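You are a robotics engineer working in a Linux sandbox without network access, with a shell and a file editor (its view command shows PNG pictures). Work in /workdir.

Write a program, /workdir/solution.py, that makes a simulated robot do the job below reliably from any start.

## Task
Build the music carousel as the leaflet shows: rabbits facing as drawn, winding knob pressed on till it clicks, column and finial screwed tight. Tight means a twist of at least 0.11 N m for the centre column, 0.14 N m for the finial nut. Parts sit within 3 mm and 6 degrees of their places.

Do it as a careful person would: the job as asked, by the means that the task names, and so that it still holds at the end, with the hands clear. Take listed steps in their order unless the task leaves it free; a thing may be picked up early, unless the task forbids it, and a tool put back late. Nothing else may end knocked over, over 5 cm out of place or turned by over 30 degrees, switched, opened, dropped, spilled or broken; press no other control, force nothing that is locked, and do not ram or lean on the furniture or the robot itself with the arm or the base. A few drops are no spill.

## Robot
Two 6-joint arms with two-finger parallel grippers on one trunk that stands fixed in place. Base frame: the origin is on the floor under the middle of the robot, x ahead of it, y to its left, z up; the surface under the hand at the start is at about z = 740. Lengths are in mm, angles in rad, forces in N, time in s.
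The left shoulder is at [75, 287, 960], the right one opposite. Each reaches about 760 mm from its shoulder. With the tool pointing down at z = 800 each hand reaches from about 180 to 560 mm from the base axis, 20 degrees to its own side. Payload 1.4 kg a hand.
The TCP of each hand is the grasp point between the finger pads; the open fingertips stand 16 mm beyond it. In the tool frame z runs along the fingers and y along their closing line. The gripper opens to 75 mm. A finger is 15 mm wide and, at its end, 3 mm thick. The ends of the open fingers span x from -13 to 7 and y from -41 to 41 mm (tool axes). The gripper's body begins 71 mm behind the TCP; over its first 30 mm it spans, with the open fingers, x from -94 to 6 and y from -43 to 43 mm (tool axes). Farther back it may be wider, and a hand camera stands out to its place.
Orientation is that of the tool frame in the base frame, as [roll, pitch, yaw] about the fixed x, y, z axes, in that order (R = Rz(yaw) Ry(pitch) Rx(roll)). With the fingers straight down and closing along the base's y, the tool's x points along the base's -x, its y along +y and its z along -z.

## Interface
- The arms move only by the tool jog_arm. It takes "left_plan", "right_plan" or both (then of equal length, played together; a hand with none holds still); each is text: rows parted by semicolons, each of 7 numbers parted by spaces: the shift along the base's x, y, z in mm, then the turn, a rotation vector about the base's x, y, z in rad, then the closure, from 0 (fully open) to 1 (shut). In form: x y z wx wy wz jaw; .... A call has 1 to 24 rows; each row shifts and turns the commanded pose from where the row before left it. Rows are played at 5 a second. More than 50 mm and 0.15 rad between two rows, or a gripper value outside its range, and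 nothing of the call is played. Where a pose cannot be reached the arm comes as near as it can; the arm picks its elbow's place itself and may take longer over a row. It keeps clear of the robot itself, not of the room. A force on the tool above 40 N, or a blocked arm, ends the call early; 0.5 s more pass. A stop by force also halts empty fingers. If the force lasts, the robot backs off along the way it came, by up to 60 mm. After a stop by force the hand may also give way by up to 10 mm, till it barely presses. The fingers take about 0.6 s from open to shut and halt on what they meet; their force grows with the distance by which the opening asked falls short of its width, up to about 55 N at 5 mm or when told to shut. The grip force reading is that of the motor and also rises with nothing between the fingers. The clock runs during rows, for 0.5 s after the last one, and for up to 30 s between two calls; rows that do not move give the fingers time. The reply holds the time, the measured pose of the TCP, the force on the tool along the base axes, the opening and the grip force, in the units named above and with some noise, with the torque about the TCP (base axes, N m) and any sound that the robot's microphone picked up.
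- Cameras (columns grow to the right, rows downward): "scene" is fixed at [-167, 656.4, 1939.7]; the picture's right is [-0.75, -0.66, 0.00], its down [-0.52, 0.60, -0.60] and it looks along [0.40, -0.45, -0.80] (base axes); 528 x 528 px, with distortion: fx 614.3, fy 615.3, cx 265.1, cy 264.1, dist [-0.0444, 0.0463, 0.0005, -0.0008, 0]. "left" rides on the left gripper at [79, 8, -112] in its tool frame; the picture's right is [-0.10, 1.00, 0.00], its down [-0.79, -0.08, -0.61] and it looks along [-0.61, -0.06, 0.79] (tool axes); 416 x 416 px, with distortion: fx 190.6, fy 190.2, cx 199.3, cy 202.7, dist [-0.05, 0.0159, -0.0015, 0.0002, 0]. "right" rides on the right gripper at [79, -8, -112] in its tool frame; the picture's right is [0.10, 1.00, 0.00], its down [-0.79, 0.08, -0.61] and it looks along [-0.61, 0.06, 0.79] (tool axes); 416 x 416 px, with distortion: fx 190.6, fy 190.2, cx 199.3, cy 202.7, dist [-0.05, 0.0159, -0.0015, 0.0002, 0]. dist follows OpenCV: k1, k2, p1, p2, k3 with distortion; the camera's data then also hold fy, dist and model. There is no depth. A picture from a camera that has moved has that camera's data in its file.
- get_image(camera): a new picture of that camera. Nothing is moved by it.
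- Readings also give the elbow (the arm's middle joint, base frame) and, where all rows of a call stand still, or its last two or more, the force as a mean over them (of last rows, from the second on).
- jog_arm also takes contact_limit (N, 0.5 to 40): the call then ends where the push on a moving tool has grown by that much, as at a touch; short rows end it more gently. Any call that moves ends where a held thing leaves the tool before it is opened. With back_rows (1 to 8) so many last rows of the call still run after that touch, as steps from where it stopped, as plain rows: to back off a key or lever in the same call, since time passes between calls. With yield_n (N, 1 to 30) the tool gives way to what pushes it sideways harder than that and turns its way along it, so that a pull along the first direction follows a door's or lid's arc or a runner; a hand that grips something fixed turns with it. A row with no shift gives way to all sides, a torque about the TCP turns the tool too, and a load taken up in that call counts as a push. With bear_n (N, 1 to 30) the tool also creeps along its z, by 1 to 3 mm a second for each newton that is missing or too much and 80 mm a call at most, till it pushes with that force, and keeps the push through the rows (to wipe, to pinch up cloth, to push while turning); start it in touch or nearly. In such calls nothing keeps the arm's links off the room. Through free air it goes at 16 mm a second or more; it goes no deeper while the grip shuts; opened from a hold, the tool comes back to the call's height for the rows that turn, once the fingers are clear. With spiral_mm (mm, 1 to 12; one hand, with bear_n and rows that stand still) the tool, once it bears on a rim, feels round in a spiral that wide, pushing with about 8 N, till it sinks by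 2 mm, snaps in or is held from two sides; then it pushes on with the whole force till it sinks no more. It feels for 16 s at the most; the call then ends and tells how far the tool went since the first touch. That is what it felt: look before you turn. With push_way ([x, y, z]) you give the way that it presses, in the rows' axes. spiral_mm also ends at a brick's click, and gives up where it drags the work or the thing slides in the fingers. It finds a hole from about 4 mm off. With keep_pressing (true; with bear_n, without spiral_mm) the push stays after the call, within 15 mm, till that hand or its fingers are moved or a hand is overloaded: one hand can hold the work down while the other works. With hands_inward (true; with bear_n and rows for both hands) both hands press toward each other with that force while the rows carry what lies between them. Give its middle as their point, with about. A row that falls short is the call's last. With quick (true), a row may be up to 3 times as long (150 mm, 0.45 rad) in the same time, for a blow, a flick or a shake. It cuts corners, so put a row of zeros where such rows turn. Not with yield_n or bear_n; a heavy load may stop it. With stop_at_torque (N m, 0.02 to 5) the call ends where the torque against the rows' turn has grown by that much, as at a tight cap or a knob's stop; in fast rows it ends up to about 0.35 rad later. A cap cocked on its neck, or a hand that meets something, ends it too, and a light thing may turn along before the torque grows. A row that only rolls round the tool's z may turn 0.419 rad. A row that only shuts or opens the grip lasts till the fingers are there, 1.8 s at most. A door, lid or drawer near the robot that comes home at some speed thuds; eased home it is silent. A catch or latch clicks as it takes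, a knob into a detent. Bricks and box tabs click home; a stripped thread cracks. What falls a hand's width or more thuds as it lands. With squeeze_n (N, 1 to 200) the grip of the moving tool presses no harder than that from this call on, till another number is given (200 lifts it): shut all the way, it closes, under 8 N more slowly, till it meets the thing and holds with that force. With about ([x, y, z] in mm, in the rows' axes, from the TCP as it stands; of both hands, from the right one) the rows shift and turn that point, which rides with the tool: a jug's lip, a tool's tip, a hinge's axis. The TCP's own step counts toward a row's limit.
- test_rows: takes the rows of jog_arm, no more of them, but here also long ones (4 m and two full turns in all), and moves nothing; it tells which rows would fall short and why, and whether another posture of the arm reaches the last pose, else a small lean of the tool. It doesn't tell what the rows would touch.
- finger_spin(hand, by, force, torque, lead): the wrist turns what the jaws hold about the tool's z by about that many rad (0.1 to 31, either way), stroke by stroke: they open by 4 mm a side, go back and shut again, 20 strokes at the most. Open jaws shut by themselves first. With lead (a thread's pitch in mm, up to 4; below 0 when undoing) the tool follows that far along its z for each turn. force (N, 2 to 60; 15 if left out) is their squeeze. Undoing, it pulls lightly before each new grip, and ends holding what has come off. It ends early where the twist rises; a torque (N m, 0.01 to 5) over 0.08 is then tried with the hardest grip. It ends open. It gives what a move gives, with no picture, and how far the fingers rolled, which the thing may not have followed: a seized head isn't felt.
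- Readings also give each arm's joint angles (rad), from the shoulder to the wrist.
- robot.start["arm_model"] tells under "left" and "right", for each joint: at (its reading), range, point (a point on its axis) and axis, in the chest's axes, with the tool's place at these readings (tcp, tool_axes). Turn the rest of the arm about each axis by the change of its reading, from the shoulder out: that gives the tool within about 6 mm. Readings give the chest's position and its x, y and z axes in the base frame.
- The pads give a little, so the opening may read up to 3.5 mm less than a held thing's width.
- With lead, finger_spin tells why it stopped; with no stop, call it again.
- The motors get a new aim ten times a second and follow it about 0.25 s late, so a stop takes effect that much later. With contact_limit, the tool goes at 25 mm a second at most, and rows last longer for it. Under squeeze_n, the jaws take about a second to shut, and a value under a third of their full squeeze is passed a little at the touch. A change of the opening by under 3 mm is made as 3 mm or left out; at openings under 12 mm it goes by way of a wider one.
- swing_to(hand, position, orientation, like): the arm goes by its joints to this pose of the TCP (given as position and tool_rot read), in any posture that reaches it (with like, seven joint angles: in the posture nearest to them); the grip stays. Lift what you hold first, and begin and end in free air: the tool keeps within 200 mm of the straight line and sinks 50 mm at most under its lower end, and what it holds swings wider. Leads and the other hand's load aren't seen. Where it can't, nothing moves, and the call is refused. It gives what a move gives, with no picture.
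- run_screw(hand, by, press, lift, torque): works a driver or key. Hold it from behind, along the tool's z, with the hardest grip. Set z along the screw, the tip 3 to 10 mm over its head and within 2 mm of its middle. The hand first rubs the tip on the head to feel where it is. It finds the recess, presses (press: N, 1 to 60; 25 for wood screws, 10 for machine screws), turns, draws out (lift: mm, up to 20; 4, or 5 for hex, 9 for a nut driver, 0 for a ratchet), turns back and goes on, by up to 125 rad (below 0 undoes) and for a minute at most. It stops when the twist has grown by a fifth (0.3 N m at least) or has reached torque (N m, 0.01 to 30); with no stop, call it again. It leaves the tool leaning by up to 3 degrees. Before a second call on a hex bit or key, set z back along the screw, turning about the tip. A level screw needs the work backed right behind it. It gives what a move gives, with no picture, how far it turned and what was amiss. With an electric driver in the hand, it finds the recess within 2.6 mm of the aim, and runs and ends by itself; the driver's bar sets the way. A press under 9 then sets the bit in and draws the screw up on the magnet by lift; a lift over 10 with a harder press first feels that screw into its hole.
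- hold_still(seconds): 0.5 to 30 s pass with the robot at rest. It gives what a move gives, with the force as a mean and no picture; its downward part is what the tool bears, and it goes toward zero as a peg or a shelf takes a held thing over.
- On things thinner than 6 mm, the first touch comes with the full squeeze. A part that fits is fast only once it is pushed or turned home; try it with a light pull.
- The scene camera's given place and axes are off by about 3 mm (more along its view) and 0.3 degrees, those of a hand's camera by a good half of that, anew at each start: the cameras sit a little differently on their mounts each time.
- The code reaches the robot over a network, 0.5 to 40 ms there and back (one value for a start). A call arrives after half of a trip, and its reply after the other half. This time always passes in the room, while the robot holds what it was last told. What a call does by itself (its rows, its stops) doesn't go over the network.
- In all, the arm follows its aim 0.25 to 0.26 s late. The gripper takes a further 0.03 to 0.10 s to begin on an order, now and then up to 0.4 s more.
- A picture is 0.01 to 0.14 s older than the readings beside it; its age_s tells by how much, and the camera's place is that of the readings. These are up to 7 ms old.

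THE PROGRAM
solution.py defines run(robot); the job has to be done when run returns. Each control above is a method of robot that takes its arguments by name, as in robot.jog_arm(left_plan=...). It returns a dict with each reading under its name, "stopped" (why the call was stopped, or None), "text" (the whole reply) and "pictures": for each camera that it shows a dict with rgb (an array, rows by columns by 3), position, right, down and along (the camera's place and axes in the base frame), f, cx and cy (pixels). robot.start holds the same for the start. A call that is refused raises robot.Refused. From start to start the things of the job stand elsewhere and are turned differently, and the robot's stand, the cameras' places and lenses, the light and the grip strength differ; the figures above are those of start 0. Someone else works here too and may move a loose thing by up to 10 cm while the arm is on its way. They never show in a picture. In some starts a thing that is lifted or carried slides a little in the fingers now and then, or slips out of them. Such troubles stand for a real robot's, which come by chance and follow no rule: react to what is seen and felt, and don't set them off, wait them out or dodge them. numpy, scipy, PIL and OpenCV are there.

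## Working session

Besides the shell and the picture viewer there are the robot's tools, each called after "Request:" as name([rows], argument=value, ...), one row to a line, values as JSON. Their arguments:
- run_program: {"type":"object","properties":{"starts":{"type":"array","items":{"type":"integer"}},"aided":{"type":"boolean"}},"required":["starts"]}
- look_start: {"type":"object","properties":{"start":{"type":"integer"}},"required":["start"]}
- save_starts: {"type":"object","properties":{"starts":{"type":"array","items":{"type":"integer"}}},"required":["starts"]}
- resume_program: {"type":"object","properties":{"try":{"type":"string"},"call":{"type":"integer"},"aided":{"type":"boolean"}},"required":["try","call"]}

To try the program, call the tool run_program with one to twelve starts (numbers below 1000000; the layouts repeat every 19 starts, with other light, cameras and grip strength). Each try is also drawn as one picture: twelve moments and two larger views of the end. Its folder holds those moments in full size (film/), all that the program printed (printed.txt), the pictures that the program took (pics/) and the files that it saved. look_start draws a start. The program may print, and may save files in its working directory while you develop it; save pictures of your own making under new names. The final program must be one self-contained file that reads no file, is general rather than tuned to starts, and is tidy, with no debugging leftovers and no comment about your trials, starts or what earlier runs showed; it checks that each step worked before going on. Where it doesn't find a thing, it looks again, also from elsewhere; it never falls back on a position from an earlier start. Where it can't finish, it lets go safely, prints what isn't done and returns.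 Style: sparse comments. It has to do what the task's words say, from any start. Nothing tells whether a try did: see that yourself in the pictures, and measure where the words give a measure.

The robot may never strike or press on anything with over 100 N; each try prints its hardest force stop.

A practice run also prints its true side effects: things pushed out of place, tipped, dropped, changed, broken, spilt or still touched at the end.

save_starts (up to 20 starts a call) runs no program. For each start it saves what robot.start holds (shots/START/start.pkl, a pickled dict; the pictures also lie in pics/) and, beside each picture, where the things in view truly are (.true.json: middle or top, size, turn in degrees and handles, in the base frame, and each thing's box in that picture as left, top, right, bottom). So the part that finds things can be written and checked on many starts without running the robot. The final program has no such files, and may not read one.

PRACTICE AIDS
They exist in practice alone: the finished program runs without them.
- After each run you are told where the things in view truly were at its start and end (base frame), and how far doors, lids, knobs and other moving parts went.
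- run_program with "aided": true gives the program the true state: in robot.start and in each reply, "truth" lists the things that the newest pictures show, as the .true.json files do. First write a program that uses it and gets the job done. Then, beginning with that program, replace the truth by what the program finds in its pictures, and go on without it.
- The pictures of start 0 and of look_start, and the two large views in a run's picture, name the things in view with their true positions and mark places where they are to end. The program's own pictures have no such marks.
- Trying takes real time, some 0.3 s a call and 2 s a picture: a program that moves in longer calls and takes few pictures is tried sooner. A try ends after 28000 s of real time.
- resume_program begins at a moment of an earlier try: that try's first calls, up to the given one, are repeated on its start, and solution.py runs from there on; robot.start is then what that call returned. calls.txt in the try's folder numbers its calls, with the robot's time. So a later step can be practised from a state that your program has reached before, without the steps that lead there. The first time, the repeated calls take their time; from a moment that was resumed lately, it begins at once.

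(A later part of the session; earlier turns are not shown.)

Request:
run_program(starts=[119,120,121,122,123,124,125,126,127,128,129,130])

```text
start 119: the program ran to its end; ended at 3023 s after 1443 calls; force stops 0; side effects: mc rabbit0 on the floor; picture: runs/031_start119/film.png
truly, at the start (base frame, mm): music box case middle [560.0, 14.0, 785.0], turned -103.0 degrees; clockwork movement middle [387.0, 236.0, 773.0], turned -93.0 degrees; small gear middle [397.0, 311.0, 752.0], turned -93.0 degrees; large gear middle [407.0, 395.0, 752.0], turned -93.0 degrees; carousel deck middle [562.0, 391.0, 756.0], turned -93.0 degrees; carousel turntable middle [582.0, -225.0, 754.0], turned -89.0 degrees; little tree middle [512.0, 233.0, 769.0], turned -93.0 degrees; little tree middle [582.0, 229.0, 769.0], turned -93.0 degrees; wooden rabbit middle [462.0, -196.0, 768.0], turned -89.0 degrees; brass pole middle [397.0, -197.0, 779.0], turned -89.0 degrees; wooden rabbit middle [463.0, -261.0, 768.0], turned -89.0 degrees; brass pole middle [397.0, -252.0, 779.0], turned -89.0 degrees; wooden rabbit middle [463.0, -326.0, 768.0], turned -89.0 degrees; brass pole middle [398.0, -307.0, 779.0], turned -89.0 degrees; wooden rabbit middle [464.0, -391.0, 768.0], turned -89.0 degrees; brass pole middle [399.0, -362.0, 779.0], turned -89.0 degrees
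truly, at the end (base frame, mm): music box case middle [344.0, -12.0, 785.0], turned -110.0 degrees; carousel deck middle [343.0, -12.0, 789.0], turned -110.0 degrees; carousel turntable middle [337.0, -31.0, 809.0], turned -112.0 degrees; little tree middle [386.0, 51.0, 813.0], turned -145.0 degrees; little tree middle [414.0, 20.0, 814.0], turned -144.0 degrees; brass pole middle [356.0, -76.0, 840.0], turned -77.0 degrees; wooden rabbit middle [280.0, -208.0, 745.0], turned -75.0 degrees; brass pole middle [382.0, -12.0, 840.0], turned -63.0 degrees; wooden rabbit middle [372.0, -39.0, 827.0], turned 70.0 degrees; brass pole middle [321.0, 15.0, 840.0], turned -34.0 degrees; wooden rabbit middle [351.0, 2.0, 829.0], turned 158.0 degrees; striped canopy middle [580.0, -369.0, 762.0], turned -89.0 degrees; winding knob middle [336.0, 52.0, 801.0], turned -171.0 degrees; centre column middle [337.0, -31.0, 867.0], turned -20.0 degrees; finial nut middle [492.0, -440.0, 758.0], turned -89.0 degrees; left carousel tray middle [499.0, 344.0, 747.0], turned -93.0 degrees
<run_path>.Trouble: the pole can't be found

start 120: the program ran to its end; ended at 1716 s after 1012 calls; force stops 0; side effects: none; picture: runs/031_start120/film.png
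truly, at the start (base frame, mm): music box case middle [560.0, 25.0, 785.0], turned -78.0 degrees; clockwork movement middle [392.0, 207.0, 773.0], turned -90.0 degrees; small gear middle [397.0, 282.0, 752.0], turned -90.0 degrees; large gear middle [403.0, 367.0, 752.0], turned -90.0 degrees; carousel deck middle [558.0, 371.0, 756.0], turned -90.0 degrees; carousel turntable middle [590.0, -230.0, 754.0], turned -90.0 degrees; little tree middle [517.0, 211.0, 769.0], turned -90.0 degrees; little tree middle [587.0, 211.0, 769.0], turned -90.0 degrees; wooden rabbit middle [470.0, -200.0, 768.0], turned -90.0 degrees; brass pole middle [405.0, -200.0, 779.0], turned -90.0 degrees; wooden rabbit middle [470.0, -265.0, 768.0], turned -90.0 degrees; brass pole middle [405.0, -255.0, 779.0], turned -90.0 degrees; wooden rabbit middle [470.0, -330.0, 768.0], turned -90.0 degrees; brass pole middle [405.0, -310.0, 779.0], turned -90.0 degrees; wooden rabbit middle [470.0, -395.0, 768.0], turned -90.0 degrees; brass pole middle [405.0, -365.0, 779.0], turned -90.0 degrees
truly, at the end (base frame, mm): music box case middle [358.0, 3.0, 785.0], turned -74.0 degrees; carousel deck middle [358.0, 4.0, 789.0], turned -74.0 degrees; carousel turntable middle [364.0, -16.0, 809.0], turned -75.0 degrees; little tree middle [355.0, 80.0, 813.0], turned -134.0 degrees; little tree middle [396.0, 69.0, 813.0], turned -105.0 degrees; wooden rabbit middle [329.0, -24.0, 829.0], turned -75.0 degrees; brass pole middle [406.0, -40.0, 840.0], turned -64.0 degrees; wooden rabbit middle [372.0, -50.0, 829.0], turned 15.0 degrees; brass pole middle [388.0, 27.0, 840.0], turned -64.0 degrees; wooden rabbit middle [398.0, -7.0, 829.0], turned 105.0 degrees; brass pole middle [321.0,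 9.0, 840.0], turned -34.0 degrees; wooden rabbit middle [355.0, 19.0, 829.0], turned -165.0 degrees; brass pole middle [339.0, -58.0, 840.0], turned -89.0 degrees; striped canopy middle [363.0, -17.0, 887.0], turned -78.0 degrees; winding knob middle [314.0, 52.0, 801.0], turned -164.0 degrees; centre column middle [363.0, -16.0, 867.0], turned -14.0 degrees

start 121: the program ran to its end; ended at 1371 s after 821 calls; force stops 0; side effects: none; picture: runs/031_start121/film.png
truly, at the start (base frame, mm): music box case middle [552.0, 13.0, 785.0], turned -80.0 degrees; clockwork movement middle [402.0, 236.0, 773.0], turned -92.0 degrees; small gear middle [409.0, 310.0, 752.0], turned -92.0 degrees; large gear middle [417.0, 395.0, 752.0], turned -92.0 degrees; carousel deck middle [573.0, 395.0, 756.0], turned -92.0 degrees; carousel turntable middle [587.0, -221.0, 754.0], turned -88.0 degrees; little tree middle [527.0, 236.0, 769.0], turned -92.0 degrees; wooden rabbit middle [465.0, -196.0, 768.0], turned -88.0 degrees; brass pole middle [401.0, -199.0, 779.0], turned -88.0 degrees; wooden rabbit middle [468.0, -261.0, 768.0], turned -88.0 degrees; brass pole middle [403.0, -254.0, 779.0], turned -88.0 degrees; wooden rabbit middle [471.0, -326.0, 768.0], turned -88.0 degrees; brass pole middle [405.0, -309.0, 779.0], turned -88.0 degrees; wooden rabbit middle [473.0, -391.0, 768.0], turned -88.0 degrees; brass pole middle [407.0, -364.0, 779.0], turned -88.0 degrees; striped canopy middle [593.0, -366.0, 762.0], turned -88.0 degrees
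truly, at the end (base frame, mm): music box case middle [360.0, 1.0, 785.0], turned -76.0 degrees; carousel deck middle [359.0, 1.0, 789.0], turned -76.0 degrees; carousel turntable middle [364.0, -18.0, 809.0], turned -76.0 degrees; little tree middle [359.0, 78.0, 813.0], turned -147.0 degrees; little tree middle [400.0, 65.0, 813.0], turned -136.0 degrees; brass pole middle [389.0, 24.0, 840.0], turned -65.0 degrees; brass pole middle [322.0, 7.0, 840.0], turned -31.0 degrees; wooden rabbit middle [355.0, 17.0, 829.0], turned -166.0 degrees; brass pole middle [338.0, -60.0, 840.0], turned -91.0 degrees; striped canopy middle [364.0, -18.0, 887.0], turned -81.0 degrees; winding knob middle [318.0, 52.0, 801.0], turned -167.0 degrees; centre column middle [364.0, -18.0, 867.0], turned -16.0 degrees; finial nut middle [364.0, -18.0, 918.0], turned -26.0 degrees; right carousel tray middle [515.0, -309.0, 748.0], turned -88.0 degrees

start 122: the program ran to its end; ended at 2287 s after 1207 calls; force stops 0; side effects: none; picture: runs/031_start122/film.png
truly, at the start (base frame, mm): music box case middle [448.0, -321.0, 785.0], turned -74.0 degrees; clockwork movement middle [343.0, -99.0, 773.0], turned -89.0 degrees; small gear middle [346.0, -24.0, 752.0], turned -89.0 degrees; large gear middle [349.0, 62.0, 752.0], turned -89.0 degrees; carousel deck middle [504.0, 70.0, 756.0], turned -89.0 degrees; carousel turntable middle [533.0, -554.0, 754.0], turned -88.0 degrees; little tree middle [467.0, -91.0, 769.0], turned -89.0 degrees; little tree middle [537.0, -89.0, 769.0], turned -89.0 degrees; wooden rabbit middle [412.0, -528.0, 768.0], turned -88.0 degrees; brass pole middle [347.0, -530.0, 779.0], turned -88.0 degrees; wooden rabbit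 middle [414.0, -593.0, 768.0], turned -88.0 degrees; brass pole middle [349.0, -585.0, 779.0], turned -88.0 degrees; wooden rabbit middle [416.0, -658.0, 768.0], turned -88.0 degrees; brass pole middle [350.0, -640.0, 779.0], turned -88.0 degrees; wooden rabbit middle [418.0, -722.0, 768.0], turned -88.0 degrees; brass pole middle [352.0, -695.0, 779.0], turned -88.0 degrees
truly, at the end (base frame, mm): music box case middle [448.0, -322.0, 785.0], turned -74.0 degrees; clockwork movement middle [406.0, -273.0, 776.0], turned -74.0 degrees; small gear middle [424.0, -299.0, 773.0], turned -75.0 degrees; large gear middle [454.0, -341.0, 773.0], turned -74.0 degrees; carousel deck middle [448.0, -321.0, 789.0], turned -74.0 degrees; carousel turntable middle [454.0, -341.0, 809.0], turned -72.0 degrees; little tree middle [445.0, -245.0, 813.0], turned -177.0 degrees; wooden rabbit middle [420.0, -351.0, 829.0], turned -72.0 degrees; wooden rabbit middle [464.0, -375.0, 829.0], turned 18.0 degrees; wooden rabbit middle [488.0, -331.0, 829.0], turned 108.0 degrees; brass pole middle [431.0, -384.0, 840.0], turned -58.0 degrees; striped canopy middle [454.0, -341.0, 887.0], turned -84.0 degrees; winding knob middle [406.0, -273.0, 801.0], turned 131.0 degrees; finial nut middle [453.0, -341.0, 918.0], turned -57.0 degrees; daisy t-shirt middle [532.0, 287.0, 784.0], its own corners (two of the hem, then the upper outer ends) [[540.0, 193.0, 743.0], [514.0, 297.0, 742.0], [661.0, 206.0, 752.0], [473.0, 218.0, 741.0]], the middle of its top edge [564.0, 397.0, 745.0], 12% lying open

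start 123: the program ran to its end; ended at 1248 s after 769 calls; force stops 0; side effects: none; picture: runs/031_start123/film.png
truly, at the start (base frame, mm): music box case middle [538.0, 32.0, 785.0], turned -86.0 degrees; clockwork movement middle [397.0, 209.0, 773.0], turned -91.0 degrees; small gear middle [403.0, 284.0, 752.0], turned -91.0 degrees; large gear middle [410.0, 369.0, 752.0], turned -91.0 degrees; carousel deck middle [565.0, 371.0, 756.0], turned -91.0 degrees; carousel turntable middle [592.0, -220.0, 754.0], turned -89.0 degrees; little tree middle [522.0, 212.0, 769.0], turned -91.0 degrees; little tree middle [592.0, 211.0, 769.0], turned -91.0 degrees; wooden rabbit middle [471.0, -192.0, 768.0], turned -89.0 degrees; brass pole middle [406.0, -193.0, 779.0], turned -89.0 degrees; wooden rabbit middle [472.0, -257.0, 768.0], turned -89.0 degrees; brass pole middle [407.0, -248.0, 779.0], turned -89.0 degrees; wooden rabbit middle [473.0, -322.0, 768.0], turned -89.0 degrees; brass pole middle [408.0, -303.0, 779.0], turned -89.0 degrees; wooden rabbit middle [474.0, -387.0, 768.0], turned -89.0 degrees; brass pole middle [408.0, -358.0, 779.0], turned -89.0 degrees
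truly, at the end (base frame, mm): music box case middle [347.0, -1.0, 785.0], turned -80.0 degrees; carousel deck middle [346.0, -2.0, 789.0], turned -79.0 degrees; carousel turntable middle [350.0, -21.0, 809.0], turned -80.0 degrees; little tree middle [350.0, 74.0, 813.0], turned -109.0 degrees; little tree middle [391.0, 59.0, 813.0], turned -110.0 degrees; striped canopy middle [350.0, -21.0, 887.0], turned -84.0 degrees; winding knob middle [308.0, 51.0, 801.0], turned -170.0 degrees; centre column middle [350.0, -21.0, 867.0], turned -20.0 degrees; finial nut middle [350.0, -21.0, 918.0], turned -88.0 degrees; right carousel tray middle [517.0, -306.0, 748.0], turned -89.0 degrees

start 124: the program ran to its end; ended at 1229 s after 734 calls; force stops 0; side effects: none; picture: runs/031_start124/film.png
truly, at the start (base frame, mm): music box case middle [525.0, 5.0, 785.0], turned -90.0 degrees; clockwork movement middle [353.0, 224.0, 773.0], turned -104.0 degrees; small gear middle [375.0, 295.0, 752.0], turned -104.0 degrees; large gear middle [400.0, 377.0, 752.0], turned -104.0 degrees; carousel deck middle [552.0, 345.0, 756.0], turned -104.0 degrees; carousel turntable middle [582.0, -222.0, 754.0], turned -90.0 degrees; little tree middle [475.0, 199.0, 769.0], turned -104.0 degrees; little tree middle [543.0, 182.0, 769.0], turned -104.0 degrees; wooden rabbit middle [462.0, -191.0, 768.0], turned -90.0 degrees; brass pole middle [397.0, -191.0, 779.0], turned -90.0 degrees; wooden rabbit middle [462.0, -256.0, 768.0], turned -90.0 degrees; brass pole middle [397.0, -246.0, 779.0], turned -90.0 degrees; wooden rabbit middle [461.0, -321.0, 768.0], turned -90.0 degrees; brass pole middle [396.0, -301.0, 779.0], turned -90.0 degrees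; wooden rabbit middle [461.0, -386.0, 768.0], turned -90.0 degrees; brass pole middle [396.0, -356.0, 779.0], turned -90.0 degrees
truly, at the end (base frame, mm): music box case middle [349.0, -17.0, 785.0], turned -94.0 degrees; carousel deck middle [349.0, -17.0, 789.0], turned -94.0 degrees; carousel turntable middle [348.0, -37.0, 809.0], turned -92.0 degrees; little tree middle [372.0, 56.0, 813.0], turned -124.0 degrees; little tree middle [407.0, 31.0, 813.0], turned -124.0 degrees; striped canopy middle [349.0, -36.0, 887.0], turned -95.0 degrees; winding knob middle [325.0, 43.0, 801.0], turned 176.0 degrees; centre column middle [348.0, -37.0, 867.0], turned -37.0 degrees; finial nut middle [348.0, -37.0, 918.0], turned -65.0 degrees; right carousel tray middle [506.0, -307.0, 748.0], turned -90.0 degrees

start 125: the program ran to its end; ended at 1522 s after 915 calls; force stops 0; side effects: none; picture: runs/031_start125/film.png
truly, at the start (base frame, mm): music box case middle [529.0, 20.0, 785.0], turned -87.0 degrees; clockwork movement middle [377.0, 226.0, 773.0], turned -99.0 degrees; small gear middle [393.0, 300.0, 752.0], turned -99.0 degrees; large gear middle [411.0, 383.0, 752.0], turned -99.0 degrees; carousel deck middle [565.0, 364.0, 756.0], turned -99.0 degrees; carousel turntable middle [589.0, -236.0, 754.0], turned -93.0 degrees; little tree middle [501.0, 212.0, 769.0], turned -99.0 degrees; little tree middle [571.0, 202.0, 769.0], turned -99.0 degrees; wooden rabbit middle [471.0, -199.0, 768.0], turned -93.0 degrees; brass pole middle [406.0, -196.0, 779.0], turned -93.0 degrees; wooden rabbit middle [467.0, -264.0, 768.0], turned -93.0 degrees; brass pole middle [403.0, -251.0, 779.0], turned -93.0 degrees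; wooden rabbit middle [464.0, -329.0, 768.0], turned -93.0 degrees; brass pole middle [400.0, -306.0, 779.0], turned -93.0 degrees; wooden rabbit middle [461.0, -394.0, 768.0], turned -93.0 degrees; brass pole middle [397.0, -361.0, 779.0], turned -93.0 degrees
truly, at the end (base frame, mm): music box case middle [326.0, -20.0, 785.0], turned -82.0 degrees; carousel deck middle [325.0, -21.0, 789.0], turned -82.0 degrees; carousel turntable middle [329.0, -40.0, 809.0], turned -83.0 degrees; little tree middle [332.0, 55.0, 813.0], turned -112.0 degrees; little tree middle [372.0, 38.0, 813.0], turned -141.0 degrees; brass pole middle [359.0, -2.0, 840.0], turned -33.0 degrees; brass pole middle [290.0, -11.0, 840.0], turned -40.0 degrees; wooden rabbit middle [325.0, -5.0, 829.0], turned -172.0 degrees; striped canopy middle [328.0, -40.0, 887.0], turned -85.0 degrees; winding knob middle [289.0, 33.0, 801.0], turned -172.0 degrees; finial nut middle [328.0, -40.0, 918.0], turned -26.0 degrees; right carousel tray middle [510.0, -317.0, 748.0], turned -93.0 degrees

start 126: the program ran to its end; ended at 1355 s after 862 calls; force stops 0; side effects: none; picture: runs/031_start126/film.png
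truly, at the start (base frame, mm): music box case middle [466.0, -312.0, 785.0], turned -110.0 degrees; clockwork movement middle [338.0, -95.0, 773.0], turned -90.0 degrees; small gear middle [343.0, -20.0, 752.0], turned -90.0 degrees; large gear middle [348.0, 65.0, 752.0], turned -90.0 degrees; carousel deck middle [503.0, 70.0, 756.0], turned -90.0 degrees; carousel turntable middle [545.0, -570.0, 754.0], turned -90.0 degrees; little tree middle [463.0, -90.0, 769.0], turned -90.0 degrees; little tree middle [533.0, -90.0, 769.0], turned -90.0 degrees; wooden rabbit middle [425.0, -540.0, 768.0], turned -90.0 degrees; brass pole middle [360.0, -540.0, 779.0], turned -90.0 degrees; wooden rabbit middle [425.0, -605.0, 768.0], turned -90.0 degrees; brass pole middle [360.0, -595.0, 779.0], turned -90.0 degrees; wooden rabbit middle [425.0, -670.0, 768.0], turned -90.0 degrees; brass pole middle [360.0, -650.0, 779.0], turned -90.0 degrees; wooden rabbit middle [425.0, -735.0, 768.0], turned -90.0 degrees; brass pole middle [360.0, -705.0, 779.0], turned -90.0 degrees
truly, at the end (base frame, mm): music box case middle [443.0, -315.0, 785.0], turned -112.0 degrees; carousel deck middle [443.0, -315.0, 789.0], turned -112.0 degrees; carousel turntable middle [436.0, -334.0, 809.0], turned -112.0 degrees; little tree middle [487.0, -253.0, 813.0], turned -112.0 degrees; little tree middle [514.0, -288.0, 813.0], turned -112.0 degrees; striped canopy middle [435.0, -334.0, 887.0], turned -117.0 degrees; winding knob middle [439.0, -251.0, 801.0], turned -44.0 degrees; finial nut middle [436.0, -334.0, 918.0], turned -56.0 degrees; daisy t-shirt middle [532.0, 287.0, 784.0], its own corners (two of the hem, then the upper outer ends) [[540.0, 193.0, 743.0], [514.0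, 297.0, 742.0], [661.0, 206.0, 752.0], [473.0, 218.0, 741.0]], the middle of its top edge [564.0, 397.0, 745.0], 12% lying open; left carousel tray middle [443.0, 20.0, 747.0], turned -90.0 degrees

start 127: the program ran to its end; ended at 1333 s after 801 calls; force stops 0; side effects: none; picture: runs/031_start127/film.png
truly, at the start (base frame, mm): music box case middle [433.0, -323.0, 785.0], turned -103.0 degrees; clockwork movement middle [329.0, -98.0, 773.0], turned -94.0 degrees; small gear middle [339.0, -23.0, 752.0], turned -94.0 degrees; large gear middle [350.0, 61.0, 752.0], turned -94.0 degrees; carousel deck middle [505.0, 55.0, 756.0], turned -94.0 degrees; carousel turntable middle [536.0, -565.0, 754.0], turned -89.0 degrees; little tree middle [454.0, -101.0, 769.0], turned -94.0 degrees; little tree middle [524.0, -106.0, 769.0], turned -94.0 degrees; wooden rabbit middle [415.0, -537.0, 768.0], turned -89.0 degrees; brass pole middle [350.0, -539.0, 779.0], turned -89.0 degrees; wooden rabbit middle [416.0, -602.0, 768.0], turned -89.0 degrees; brass pole middle [351.0, -594.0, 779.0], turned -89.0 degrees; wooden rabbit middle [418.0, -667.0, 768.0], turned -89.0 degrees; brass pole middle [352.0, -649.0, 779.0], turned -89.0 degrees; wooden rabbit middle [419.0, -732.0, 768.0], turned -89.0 degrees; brass pole middle [353.0, -703.0, 779.0], turned -89.0 degrees
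truly, at the end (base frame, mm): music box case middle [433.0, -323.0, 785.0], turned -103.0 degrees; carousel deck middle [433.0, -323.0, 789.0], turned -103.0 degrees; carousel turntable middle [428.0, -342.0, 809.0], turned -105.0 degrees; wooden rabbit middle [394.0, -332.0, 829.0], turned -105.0 degrees; brass pole middle [453.0, -384.0, 840.0], turned -59.0 degrees; wooden rabbit middle [419.0, -377.0, 829.0], turned -15.0 degrees; wooden rabbit middle [463.0, -352.0, 829.0], turned 75.0 degrees; brass pole middle [386.0, -367.0, 840.0], turned -59.0 degrees; striped canopy middle [428.0, -343.0, 887.0], turned -109.0 degrees; winding knob middle [419.0, -260.0, 801.0], turned -133.0 degrees; centre column middle [428.0, -343.0, 867.0], turned -44.0 degrees; finial nut middle [428.0, -343.0, 918.0], turned -53.0 degrees; daisy t-shirt middle [532.0, 287.0, 784.0], its own corners (two of the hem, then the upper outer ends) [[540.0, 193.0, 743.0], [514.0, 297.0, 742.0], [661.0, 206.0, 752.0], [473.0, 218.0, 741.0]], the middle of its top edge [564.0, 397.0, 745.0], 12% lying open; left carousel tray middle [441.0, 10.0, 747.0], turned -94.0 degrees

start 128: the program ran to its end; ended at 1236 s after 758 calls; force stops 0; side effects: none; picture: runs/031_start128/film.png
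truly, at the start (base frame, mm): music box case middle [556.0, 27.0, 785.0], turned -86.0 degrees; clockwork movement middle [394.0, 218.0, 773.0], turned -85.0 degrees; small gear middle [392.0, 293.0, 752.0], turned -85.0 degrees; large gear middle [390.0, 378.0, 752.0], turned -85.0 degrees; carousel deck middle [544.0, 397.0, 756.0], turned -85.0 degrees; carousel turntable middle [584.0, -223.0, 754.0], turned -91.0 degrees; little tree middle [588.0, 240.0, 769.0], turned -85.0 degrees; wooden rabbit middle [465.0, -191.0, 768.0], turned -91.0 degrees; brass pole middle [400.0, -191.0, 779.0], turned -91.0 degrees; wooden rabbit middle [464.0, -256.0, 768.0], turned -91.0 degrees; brass pole middle [399.0, -246.0, 779.0], turned -91.0 degrees; wooden rabbit middle [463.0, -321.0, 768.0], turned -91.0 degrees; brass pole middle [398.0, -301.0, 779.0], turned -91.0 degrees; wooden rabbit middle [462.0, -386.0, 768.0], turned -91.0 degrees; brass pole middle [398.0, -356.0, 779.0], turned -91.0 degrees; striped canopy middle [583.0, -368.0, 762.0], turned -91.0 degrees
truly, at the end (base frame, mm): music box case middle [357.0, -8.0, 785.0], turned -76.0 degrees; carousel deck middle [357.0, -8.0, 789.0], turned -76.0 degrees; carousel turntable middle [362.0, -28.0, 809.0], turned -77.0 degrees; little tree middle [356.0, 68.0, 813.0], turned -107.0 degrees; little tree middle [397.0, 56.0, 813.0], turned -105.0 degrees; brass pole middle [386.0, 12.0, 840.0], turned -65.0 degrees; brass pole middle [320.0, -2.0, 840.0], turned -32.0 degrees; wooden rabbit middle [354.0, 8.0, 829.0], turned -167.0 degrees; brass pole middle [336.0, -69.0, 840.0], turned -92.0 degrees; striped canopy middle [362.0, -27.0, 887.0], turned -74.0 degrees; winding knob middle [315.0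, 41.0, 801.0], turned -166.0 degrees; centre column middle [362.0, -27.0, 867.0], turned -15.0 degrees; finial nut middle [362.0, -27.0, 918.0], turned -117.0 degrees

start 129: the program ran to its end; ended at 1296 s after 790 calls; force stops 0; side effects: none; picture: runs/031_start129/film.png
truly, at the start (base frame, mm): music box case middle [528.0, 46.0, 785.0], turned -96.0 degrees; clockwork movement middle [384.0, 240.0, 773.0], turned -93.0 degrees; small gear middle [393.0, 315.0, 752.0], turned -93.0 degrees; large gear middle [403.0, 400.0, 752.0], turned -93.0 degrees; carousel deck middle [558.0, 396.0, 756.0], turned -93.0 degrees; carousel turntable middle [590.0, -230.0, 754.0], turned -90.0 degrees; little tree middle [509.0, 238.0, 769.0], turned -93.0 degrees; little tree middle [579.0, 234.0, 769.0], turned -93.0 degrees; wooden rabbit middle [470.0, -200.0, 768.0], turned -90.0 degrees; brass pole middle [405.0, -200.0, 779.0], turned -90.0 degrees; wooden rabbit middle [470.0, -265.0, 768.0], turned -90.0 degrees; brass pole middle [405.0, -255.0, 779.0], turned -90.0 degrees; wooden rabbit middle [470.0, -330.0, 768.0], turned -90.0 degrees; brass pole middle [405.0, -310.0, 779.0], turned -90.0 degrees; wooden rabbit middle [470.0, -395.0, 768.0], turned -90.0 degrees; brass pole middle [405.0, -365.0, 779.0], turned -90.0 degrees
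truly, at the end (base frame, mm): music box case middle [356.0, -9.0, 785.0], turned -89.0 degrees; carousel deck middle [356.0, -9.0, 789.0], turned -89.0 degrees; carousel turntable middle [356.0, -29.0, 809.0], turned -88.0 degrees; little tree middle [373.0, 65.0, 813.0], turned -120.0 degrees; little tree middle [410.0, 44.0, 813.0], turned -120.0 degrees; brass pole middle [320.0, 5.0, 840.0], turned -46.0 degrees; brass pole middle [323.0, -65.0, 840.0], turned -102.0 degrees; striped canopy middle [357.0, -29.0, 887.0], turned -91.0 degrees; winding knob middle [327.0, 49.0, 801.0], turned 180.0 degrees; centre column middle [357.0, -29.0, 867.0], turned -30.0 degrees; finial nut middle [357.0, -29.0, 918.0], turned -92.0 degrees; right carousel tray middle [515.0, -315.0, 748.0], turned -90.0 degrees

start 130: the program ran to its end; ended at 1310 s after 797 calls; force stops 0; side effects: none; picture: runs/031_start130/film.png
truly, at the start (base frame, mm): music box case middle [456.0, -311.0, 785.0], turned -102.0 degrees; clockwork movement middle [335.0, -123.0, 773.0], turned -90.0 degrees; small gear middle [340.0, -48.0, 752.0], turned -90.0 degrees; large gear middle [344.0, 37.0, 752.0], turned -90.0 degrees; carousel deck middle [499.0, 43.0, 756.0], turned -90.0 degrees; carousel turntable middle [545.0, -554.0, 754.0], turned -90.0 degrees; little tree middle [460.0, -117.0, 769.0], turned -90.0 degrees; little tree middle [530.0, -117.0, 769.0], turned -90.0 degrees; wooden rabbit middle [425.0, -523.0, 768.0], turned -90.0 degrees; brass pole middle [360.0, -523.0, 779.0], turned -90.0 degrees; wooden rabbit middle [424.0, -588.0, 768.0], turned -90.0 degrees; brass pole middle [359.0, -578.0, 779.0], turned -90.0 degrees; wooden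 rabbit middle [424.0, -653.0, 768.0], turned -90.0 degrees; brass pole middle [359.0, -633.0, 779.0], turned -90.0 degrees; wooden rabbit middle [423.0, -718.0, 768.0], turned -90.0 degrees; brass pole middle [359.0, -688.0, 779.0], turned -90.0 degrees
truly, at the end (base frame, mm): music box case middle [456.0, -311.0, 785.0], turned -102.0 degrees; carousel deck middle [456.0, -312.0, 789.0], turned -102.0 degrees; carousel turntable middle [452.0, -331.0, 809.0], turned -104.0 degrees; wooden rabbit middle [418.0, -322.0, 829.0], turned -104.0 degrees; brass pole middle [478.0, -373.0, 840.0], turned -48.0 degrees; wooden rabbit middle [444.0, -366.0, 829.0], turned -14.0 degrees; brass pole middle [410.0, -356.0, 840.0], turned -54.0 degrees; striped canopy middle [452.0, -330.0, 887.0], turned -110.0 degrees; winding knob middle [441.0, -249.0, 801.0], turned -31.0 degrees; finial nut middle [452.0, -331.0, 918.0], turned -61.0 degrees; daisy t-shirt middle [532.0, 287.0, 784.0], its own corners (two of the hem, then the upper outer ends) [[540.0, 193.0, 743.0], [514.0, 297.0, 742.0], [661.0, 206.0, 752.0], [473.0, 218.0, 741.0]], the middle of its top edge [564.0, 397.0, 745.0], 12% lying open; left carousel tray middle [439.0, -8.0, 747.0], turned -90.0 degrees
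```

```bash
cd /workdir; for s in 119 120 121 122 123 124 125 126 127 128 129 130; do echo "== $s"; grep -E "TROUBLE|SLID|  moved|tight |end real|>>" runs/031_start$s/log.txt | cut -c1-140 | head -30; done
```

```text
== 119
[13 32s] TROUBLE the case isn't where it was
[206 316s] >> jog_arm None ['heard: snap']
[331 533s] >> jog_arm stopped in row 22 (right hand): the torque grew by the amount asked; the commanded pose is now the measured one ['stop
[344 546s] tight [20.43  0.65 42.07] 0.49
[431 706s] >> jog_arm stopped in row 7 (right hand): the held thing left the tool; the commanded pose is now the measured one ['stopped in r
[431 706s] TROUBLE the rabbit has slipped out
[494 880s] TROUBLE the right arm doesn't get to where it should
[519 965s] >> jog_arm None ['heard: thud, thud, thud, thud']
[522 972s]   moved case 89.54 535.57 993.42 [-9.74  2.27  0.01 -0.01  0.   -8.37]
[599 1090s] TROUBLE the rabbit doesn't go in
[737 1400s] TROUBLE the pole isn't where it was
[885 1628s] >> jog_arm None ['heard: thud, thud']
[888 1632s] TROUBLE the pole has left its seat
[1028 1985s] TROUBLE the pole can't be found
[1162 2326s] TROUBLE the pole can't be found
[1291 2645s] TROUBLE the pole can't be found
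[1440 3023s] TROUBLE the pole can't be found
[1443 3023s] end real 5133
== 120
[232 344s] >> jog_arm None ['heard: snap']
[362 572s] >> jog_arm stopped in row 20 (right hand): the torque grew by the amount asked; the commanded pose is now the measured one ['stop
[380 591s] tight [20.14  0.58 41.86] 0.48
[450 717s] >> jog_arm stopped in row 18 (right hand): the held thing left the tool; the commanded pose is now the measured one ['heard: thud
[450 717s] TROUBLE the rabbit has slipped out
[603 1015s] TROUBLE the rabbit doesn't go in
[849 1436s] SLID finial 5.5
[992 1692s] >> jog_arm stopped in row 17 (right hand): the torque grew by the amount asked; the commanded pose is now the measured one ['sto
[1010 1710s] tight [-0.37  0.06 35.11] 0.77
[1012 1716s] end real 3601
== 121
[201 306s] >> jog_arm None ['heard: snap']
[327 526s] >> jog_arm stopped in row 21 (right hand): the torque grew by the amount asked; the commanded pose is now the measured one ['stop
[345 545s] tight [20.57  0.48 42.27] 0.52
[386 617s] TROUBLE the rabbit has slipped out
[448 753s] SLID rabbit 5.5
[796 1342s] >> jog_arm stopped in row 17 (right hand): the torque grew by the amount asked; the commanded pose is now the measured one ['sto
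[819 1366s] tight [-0.16 -0.56 35.53] 0.85
[821 1371s] end real 3050
== 122
[76 111s] SLID small gear 3.5
[98 141s] >> jog_arm stopped in row 11 (right hand): the held thing left the tool; the commanded pose is now the measured one ['stopped in r
[98 141s] TROUBLE the deck has slipped out
[236 599s] TROUBLE the deck can't be found
[264 697s] TROUBLE the deck isn't where it was
[278 745s] TROUBLE the deck isn't where it was
[292 793s]   moved deck 1.38 205.66 356.85 [ -8.14 -16.09   1.64  -1.51   0.89   0.79]
[323 833s] TROUBLE the tree isn't where it was
[374 935s] >> jog_arm stopped in row 5 (right hand): the held thing left the tool; the commanded pose is now the measured one ['stopped in r
[374 935s] TROUBLE the tree has slipped out
[501 1159s]   moved tree 7.46 17.88 22.68 [ 2.72 -6.81 -0.   -0.    0.   -0.  ]
[516 1173s]   moved tree 5.24 30.39 32.89 [-5.29  0.02 -1.98  0.38 -6.03 -0.53]
[557 1232s] >> jog_arm None ['heard: snap']
[602 1297s] SLID column 3.0
[670 1425s] >> jog_arm stopped in row 20 (right hand): the torque grew by the amount asked; the commanded pose is now the measured one ['sto
[683 1439s] tight [20.7 -0.  42.1] 0.54
[911 1818s] SLID pole 11.0
[977 1919s] SLID canopy 6.0
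[1122 2190s] >> jog_arm stopped in row 18 (right hand): the torque grew by the amount asked; the commanded pose is now the measured one ['st
[1143 2212s] >> jog_arm stopped in row 2 (right hand): the torque grew by the amount asked; the commanded pose is now the measured one ['sto
[1170 2244s] >> jog_arm stopped in row 2 (right hand): the torque grew by the amount asked; the commanded pose is now the measured one ['sto
[1191 2265s] >> jog_arm stopped in row 2 (right hand): the torque grew by the amount asked; the commanded pose is now the measured one ['sto
[1204 2279s] tight [ 0.07 -0.37 34.63] 0.83
[1207 2287s] end real 4383
== 123
[216 318s] >> jog_arm None ['heard: snap']
[341 538s] >> jog_arm stopped in row 21 (right hand): the torque grew by the amount asked; the commanded pose is now the measured one ['stop
[349 546s] tight [19.95  0.4  42.25] 0.44
[744 1219s] >> jog_arm stopped in row 17 (right hand): the torque grew by the amount asked; the commanded pose is now the measured one ['sto
[767 1242s] tight [-0.51 -1.   35.4 ] 0.8
[769 1248s] end real 2758
== 124
[217 335s] >> jog_arm None ['heard: snap']
[267 414s] SLID column 1.5
[334 540s] >> jog_arm stopped in row 21 (right hand): the torque grew by the amount asked; the commanded pose is now the measured one ['stop
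[347 553s] tight [20.43  0.35 42.01] 0.5
[714 1205s] >> jog_arm stopped in row 20 (right hand): the torque grew by the amount asked; the commanded pose is now the measured one ['sto
[732 1224s] tight [-0.1  -1.14 35.1 ] 0.77
[734 1229s] end real 2687
== 125
[12 30s]   moved case 76.53 381.63 574.43 [-6.49 -5.91  0.03 -0.   -0.02  0.5 ]
[121 194s]   moved deck 29.84 501.43 553.22 [ -6.52   0.29  -0.63   1.51 -13.92   8.67]
[133 214s]   moved case 34.65 98.03 186.28 [-1.3  -0.7  -0.    0.   -0.01 -1.  ]
[141 222s]   moved case 17.85 91.86 180.28 [-2.    2.33 -0.   -0.   -0.    0.33]
[144 226s]   moved case 54.27 89.11 182.28 [-0.9  -0.46 -0.    0.   -0.01 -0.05]
[159 251s]   moved case 39.97 88.27 180.28 [-0.71  1.76 -0.    0.   -0.01 -1.36]
[199 312s] TROUBLE the deck doesn't go in
[202 319s]   moved base tray 85.06 168.27 217.71 [-1.03 -8.92  0.01 -0.   -0.01 -1.42]
[206 328s]   moved deck 184.38 513.92 565.73 [ 0.55  0.1  -0.13 -0.24  3.38  1.24]
[265 442s]   moved deck 24.3 320.01 456.77 [  2.1   -2.5   -0.23  -3.86 -11.18 -14.49]
[313 518s]   moved base tray 153.5 260.38 310.27 [ -2.2  -13.39  -0.    -0.01  -0.    -0.26]
[316 522s]   moved base tray 144.48 283.23 340.61 [ 0.04  4.78  0.01 -0.01 -0.01 -0.68]
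[365 587s] >> jog_arm None ['heard: snap']
[490 810s] >> jog_arm stopped in row 20 (right hand): the torque grew by the amount asked; the commanded pose is now the measured one ['stop
[503 823s] tight [20.09  0.44 41.81] 0.5
[890 1492s] >> jog_arm stopped in row 17 (right hand): the torque grew by the amount asked; the commanded pose is now the measured one ['sto
[913 1516s] tight [-0.17 -0.04 35.32] 0.8
[915 1522s] end real 3199
== 126
[190 256s] >> jog_arm None ['right hand out of reach, approached as far as the arm can: row 9 (row 9: the arm would meet the other arm; shor
[190 256s] TROUBLE the right arm was stopped: out of reach
[245 357s] >> jog_arm None ['heard: snap']
[368 563s] >> jog_arm stopped in row 21 (right hand): the torque grew by the amount asked; the commanded pose is now the measured one ['stop
[376 571s] tight [20.41  0.41 42.48] 0.54
[826 1315s] >> jog_arm stopped in row 16 (right hand): the torque grew by the amount asked; the commanded pose is now the measured one ['sto
[847 1336s] >> jog_arm stopped in row 3 (right hand): the torque grew by the amount asked; the commanded pose is now the measured one ['stop
[860 1349s] tight [ 0.22  0.19 35.56] 0.79
[862 1354s] end real 2922
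== 127
[178 252s] >> jog_arm None ['right hand out of reach, approached as far as the arm can: row 12 (row 12: the arm would meet the other arm; sh
[178 252s] TROUBLE the right arm was stopped: out of reach
[194 301s] TROUBLE the knob isn't where it was
[239 383s] >> jog_arm None ['heard: snap']
[351 580s] >> jog_arm stopped in row 20 (right hand): the torque grew by the amount asked; the commanded pose is now the measured one ['stop
[364 594s] tight [20.42  0.28 42.19] 0.56
[776 1304s] >> jog_arm stopped in row 17 (right hand): the torque grew by the amount asked; the commanded pose is now the measured one ['sto
[799 1328s] tight [-0.35 -0.05 35.61] 0.76
[801 1333s] end real 2772
== 128
[207 306s] >> jog_arm None ['heard: snap']
[340 532s] >> jog_arm stopped in row 20 (right hand): the torque grew by the amount asked; the commanded pose is now the measured one ['stop
[358 550s] tight [20.14  0.02 42.04] 0.52
[742 1216s] >> jog_arm stopped in row 18 (right hand): the torque grew by the amount asked; the commanded pose is now the measured one ['sto
[755 1228s] tight [-0.26 -1.04 35.62] 0.77
[758 1236s] end real 2712
== 129
[225 337s] >> jog_arm None ['heard: snap']
[354 564s] >> jog_arm stopped in row 21 (right hand): the torque grew by the amount asked; the commanded pose is now the measured one ['stop
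[362 572s] tight [20.36  0.45 42.14] 0.48
[770 1272s] >> jog_arm stopped in row 19 (right hand): the torque grew by the amount asked; the commanded pose is now the measured one ['sto
[788 1290s] tight [-0.45 -1.22 35.69] 0.84
[790 1296s] end real 2778
== 130
[162 231s] >> jog_arm None ['right hand out of reach, approached as far as the arm can: row 10 (row 10: the arm would meet the other arm; sh
[162 231s] TROUBLE the right arm was stopped: out of reach
[209 325s] >> jog_arm None ['heard: snap']
[316 513s] >> jog_arm stopped in row 19 (right hand): the torque grew by the amount asked; the commanded pose is now the measured one ['stop
[329 527s] tight [20.   -0.75 42.37] 0.56
[756 1265s] >> jog_arm stopped in row 17 (right hand): the torque grew by the amount asked; the commanded pose is now the measured one ['sto
[777 1286s] >> jog_arm stopped in row 3 (right hand): the torque grew by the amount asked; the commanded pose is now the measured one ['stop
[795 1305s] tight [ 0.7  -0.23 35.27] 0.72
[797 1310s] end real 2886
```

View /workdir/runs/031_start119/film.png

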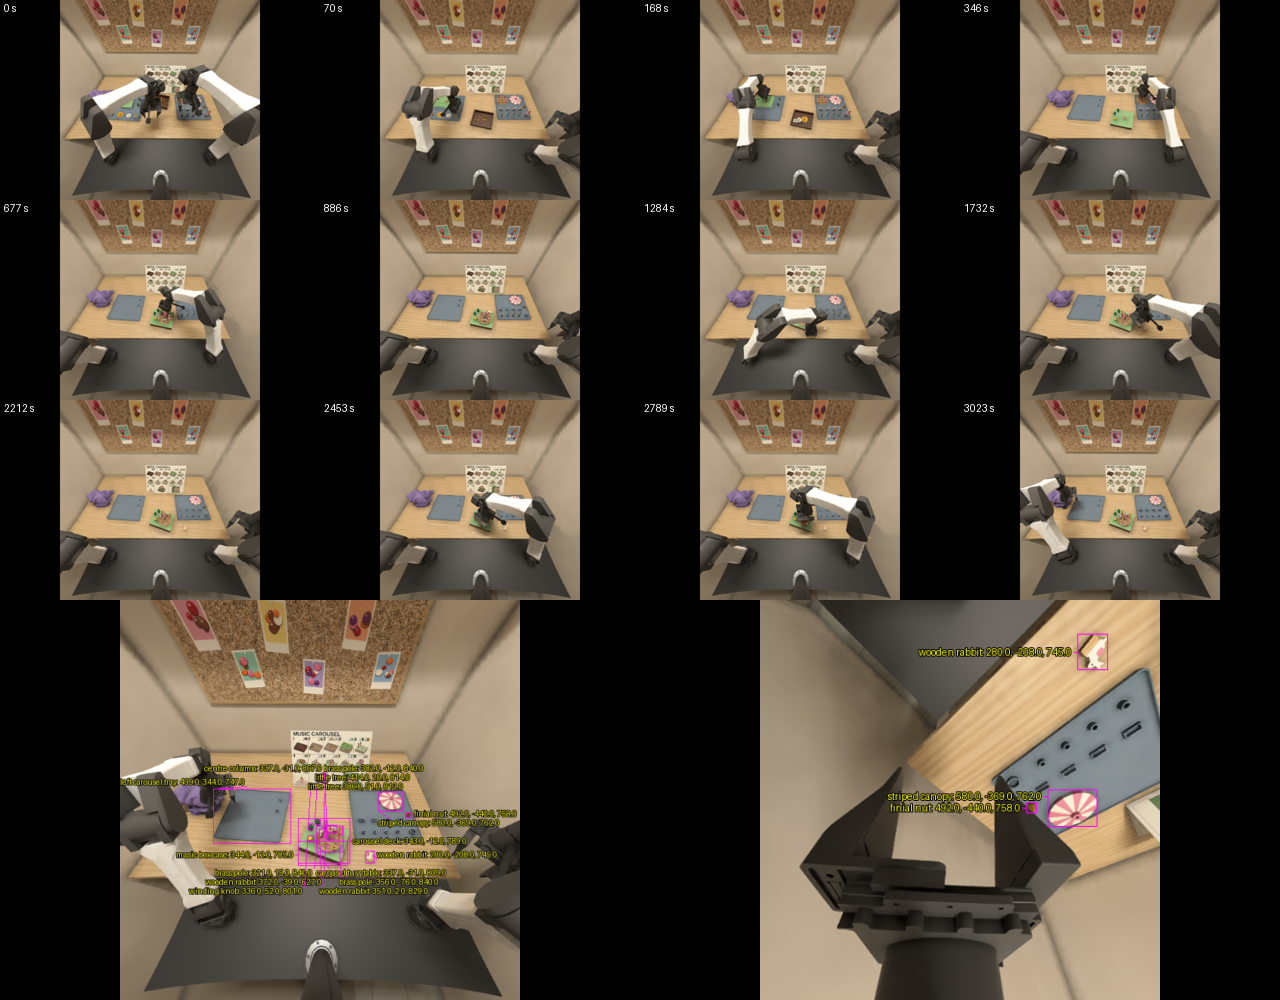

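```bash
cd /workdir && awk -F'[][ ]' '$2>=425 && $2<=530' runs/031_start119/log.txt | cut -c1-190 | head -120
```

```text
[425 695s]   settle [ 0.53 -0.19  1.96]
[426 695s] align [ 0.69 -0.01  2.83]
[428 698s] grip 9.2 10 [-1.68 -0.27 -1.34  0.13 -0.48 -0.13] 0.54
[430 702s] held 0.59 75.01 [-1.83 -0.31 -1.3   0.42 -0.84  0.06] 9.2
[431 706s] >> jog_arm stopped in row 7 (right hand): the held thing left the tool; the commanded pose is now the measured one ['stopped in row 7 (right hand): the held thing left the tool; t
[431 706s] TROUBLE the rabbit has slipped out
[436 717s] check case 414.4 335.79
[436 717s] check base tray 239.7 229.27
[436 717s] check top tray 343.72 309.02
[438 720s] guesses [(array([ 480., -410.,  752.]), 95), (array([ 481., -410.,  752.]), 95), (array([ 472., -409.,  764.]), 103)]
[444 737s]   guess [ 479. -410.  753.] 98 169 850.36 1266.56 [1.48 1.52 1.59] [0.85 0.86 0.87]
[444 737s]   guess [ 482. -410.  754.] 91 -4 547.36 596.99 [0.95 1.1  1.01] [0.42 0.51 0.42]
[444 737s]   guess [ 467. -409.  762.] 106 -85 340.95 86.24 [0.54 0.5  0.43] [0.21 0.09 0.16]
[444 737s]   guess [ 471. -415.  764.] 113 -82 379.19 272.96 [1.09 0.5  0.28] [0.55 0.14 0.04]
[444 737s]   guess [ 472. -407.  763.] 97 -106 380.57 124.04 [0.43 0.64 0.49] [0.08 0.18 0.13]
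[444 737s]   guess [ 477. -410.  756.] 99 167 338.96 163.94 [0.45 0.67 0.53] [0.21 0.25 0.17]
[444 737s]   guess [ 469. -405.  768.] 30 -134 188.92 -67.75 [0.59 0.39 0.27] [0.24 0.05 0.06]
[444 737s]   guess [ 471. -410.  763.] 14 98 253.82 89.31 [0.47 0.53 0.95] [0.25 0.13 0.23]
[444 737s]   guess [ 473. -411.  768.] 27 -158 179.88 11.93 [0.37 0.74 0.25] [0.15 0.33 0.05]
[444 737s] sighted rabbit (array([ 478.6 , -409.56,  753.4 ]), np.float64(97.89409369486653))
[444 737s] way rabbit 17.9 right [13.7 -0.2  1.   1.1  1.2 -0.2 -1.8] [6.3 0.1 1.1 0.9 1.  0.  0.1]
[447 775s] seen rabbit 0.7 155.21 0.93
[448 778s]   settle [ 0.15 -2.25 -2.16]
[449 780s]   settle [-0.8   0.27  0.74]
[450 780s] align [-0.53  0.27  1.24]
[452 783s] grip 23.2 24.2 [ 1.45 -0.19 -2.9   0.86 -1.21  1.62] 0.69
[454 786s] held 0.7 174.75 [ 1.62 -0.13 -2.94  0.01 -1.18  1.63] 23.2
[457 794s] held 0.74 175.5 [ 1.68 -0.2  -3.08  0.03 -1.15  1.89] 23.2
[458 796s]   settle [ 2.78 -0.01  4.64]
[459 797s]   settle [ 2.41 -0.03  3.2 ]
[460 798s]   settle [-0.46 -0.2  -0.75]
[461 798s] align [-0.51 -0.16 -0.65]
[462 801s] entered [ 1.07 -0.4   7.09] level 13
[464 802s] down [ 0.6  -0.53  1.33] 0.79 (array([ -0.04,   0.05, -88.76]), 0.71)
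[473 819s]   guess [ 531. -258.  750.] 90 91 647.24 1047.58 [1.46 1.5  1.54] [0.84 0.79 0.83]
[473 819s]   guess [ 535. -250.  750.] 90 -158 252.11 114.38 [0.48 0.58 0.58] [0.26 0.22 0.26]
[473 819s]   guess [ 540. -259.  753.] 90 69 202.65 39.76 [0.36 0.56 0.45] [0.2  0.21 0.19]
[473 819s]   guess [ 530. -253.  754.] 102 -75 138.14 -35.32 [0.36 0.38 0.37] [0.25 0.13 0.23]
[473 819s]   guess [ 528. -262.  756.] 116 -23 194.64 45.55 [ 0.84  0.39 -0.01] [0.36 0.12 0.05]
[473 819s]   guess [ 522. -256.  769.] 23 -114 33.68 -214.93 [0.1  0.35 0.14] [0.1  0.17 0.17]
[473 819s]   guess [ 518. -253.  770.] 12 171 -11.26 -246.51 [-0.23  0.49  0.21] [0.08 0.18 0.12]
[473 819s]   guess [ 519. -253.  758.] 100 40 -135.37 -424.3 [-0.63  0.19 -0.09] [0.01 0.16 0.07]
[473 819s]   guess [ 525. -245.  764.] 9 -179 -46.42 -180.74 [-0.36 -0.07  0.87] [0.05 0.07 0.43]
[473 819s] sighted rabbit (array([ 531.09, -257.51,  749.91]), np.float64(90.19018451412568))
[473 819s] way rabbit 11.21 right [40.   0.1  0.7  1.9 -0.2  0.   0.1] [-50.2   0.1   0.9   1.7   0.8  -0.8   1.2]
[475 852s] seen rabbit 0.79 166.83 0.79
[476 855s]   settle [1.78 1.46 1.89]
[477 856s]   settle [1.7  1.93 0.62]
[478 857s]   settle [ 1.31 -0.43  0.65]
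[479 858s]   settle [ 0.98 -0.54  1.17]
[480 858s] align [ 1.56 -0.9   2.13]
[481 860s]   settle [-0.45 -0.17 -0.2 ]
[482 860s] align [-0.23 -0.39  0.29]
[484 862s] grip 23.2 24.2 [ 2.46 -0.2  -0.77  0.78 -0.08  1.41] 0.67
[486 864s] held 0.55 169.27 [ 2.56  0.06 -0.82  0.2   0.18  1.04] 23.0
[489 872s] held 0.78 162.08 [ 2.47  0.02 -0.91  0.27 -0.1   1.25] 23.0
[490 875s]   settle [ -2.37  -3.04 -15.93]
[491 876s]   settle [ -3.14  -3.31 -15.54]
[492 878s]   settle [ -2.85  -3.62 -15.94]
[494 880s] TROUBLE the right arm doesn't get to where it should
[497 886s] check case 429.04 323.83
[497 886s] check base tray 239.7 229.31
[497 886s] check top tray 351.76 318.31
[499 891s] guesses [(array([400., -80., 795.]), 95), (array([400., -80., 795.]), 95), (array([400., -80., 795.]), 95)]
[505 908s]   guess [401. -79. 794.] 89 17 481.62 670.79 [1.35 1.25 1.29] [0.6  0.59 0.72]
[505 908s]   guess [397. -84. 796.] 92 -158 238.01 135.66 [0.71 0.55 0.53] [0.26 0.24 0.33]
[505 908s]   guess [398. -83. 807.] 94 -73 274.77 100.41 [0.59 0.83 0.32] [0.1  0.35 0.08]
[505 908s]   guess [395. -87. 808.] 102 109 196.86 12.37 [0.56 0.68 0.07] [0.1  0.26 0.06]
[505 908s]   guess [399. -83. 797.] 102 -161 156.49 -40.31 [0.32 0.39 0.35] [0.13 0.15 0.11]
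[505 908s]   guess [395. -79. 808.] 118 -54 208.63 40.25 [0.51 0.49 0.48] [0.16 0.15 0.18]
[505 908s]   guess [394. -89. 807.] 31 -106 154.07 -14.64 [ 0.6   0.66 -0.12] [0.22 0.2  0.04]
[505 908s]   guess [396. -84. 812.] 7 -107 78.27 -194.54 [0.51 0.23 0.02] [0.18 0.02 0.04]
[505 908s]   guess [401. -92. 813.] 11 -60 15.48 -245.83 [ 0.67 -0.18 -0.31] [0.18 0.07 0.03]
[505 908s] sighted rabbit (array([401.26, -79.14, 793.86]), np.float64(89.00519160563805))
[505 908s] way rabbit 10.8 left [34.  -0.8  0.8  1.5  0.3  0.3  0.4] [-55.1  -0.2   0.7   2.3   0.2   1.   -1.5]
[509 943s] seen rabbit 0.77 90.7 0.77
[510 946s]   settle [ 3.47  1.31 -0.31]
[511 947s]   settle [ 0.34 -1.82  0.97]
[512 949s]   settle [ 1.03  1.07 -2.79]
[513 950s]   settle [ 0.57  0.73 -0.53]
[514 950s] align [-0.74 -0.03 -0.19]
[516 953s] grip 23.0 24.2 [ 3.4  -0.58 -0.9  -0.33  0.53  0.65] 0.65
[518 956s] poor case 1111.37 439.28
[518 956s]   stays case 439.28 463.75 1111.07 [-0.01  0.04  0.01 -0.02 -0.02 -0.04]
[518 956s] held 0.52 63.49 [ 3.58  0.01 -0.77  0.12 -0.21 -0.55] 23.0
[519 965s] >> jog_arm None ['heard: thud, thud, thud, thud']
[522 972s] poor case 982.37 89.54
[522 972s]   moved case 89.54 535.57 993.42 [-9.74  2.27  0.01 -0.01  0.   -8.37]
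[522 972s]   stays rabbit 5.38 67.27 169.84 [ 2.36 -0.01 13.66  0.16 -5.87  0.8 ]
[522 972s] held 0.03 162.79 [ 3.57  0.01 -0.77  0.12 -0.21 -0.57] 23.0
[523 977s]   settle [ 1.04 -1.17  0.62]
[524 978s]   settle [ 0.2  -1.06  2.24]
[525 978s]   settle [1.67 0.43 0.36]
[526 978s]   stays rabbit 8.47 70.4 167.29 [ 2.62 -0.02 13.61  0.25 -4.96  0.68]
[526 978s] align [0.9  1.89 0.52]
[527 981s]   settle [0.73 0.73 0.12]
[528 982s]   settle [-0.39 -0.16 -0.51]
[529 982s]   stays rabbit 9.63 69.38 166.41 [ 2.44 -0.01 13.84  0.27 -5.31  0.56]
[529 982s] align [-0.8   0.47 -0.73]
[530 984s]   settle [-0.43 -0.46  0.72]
```

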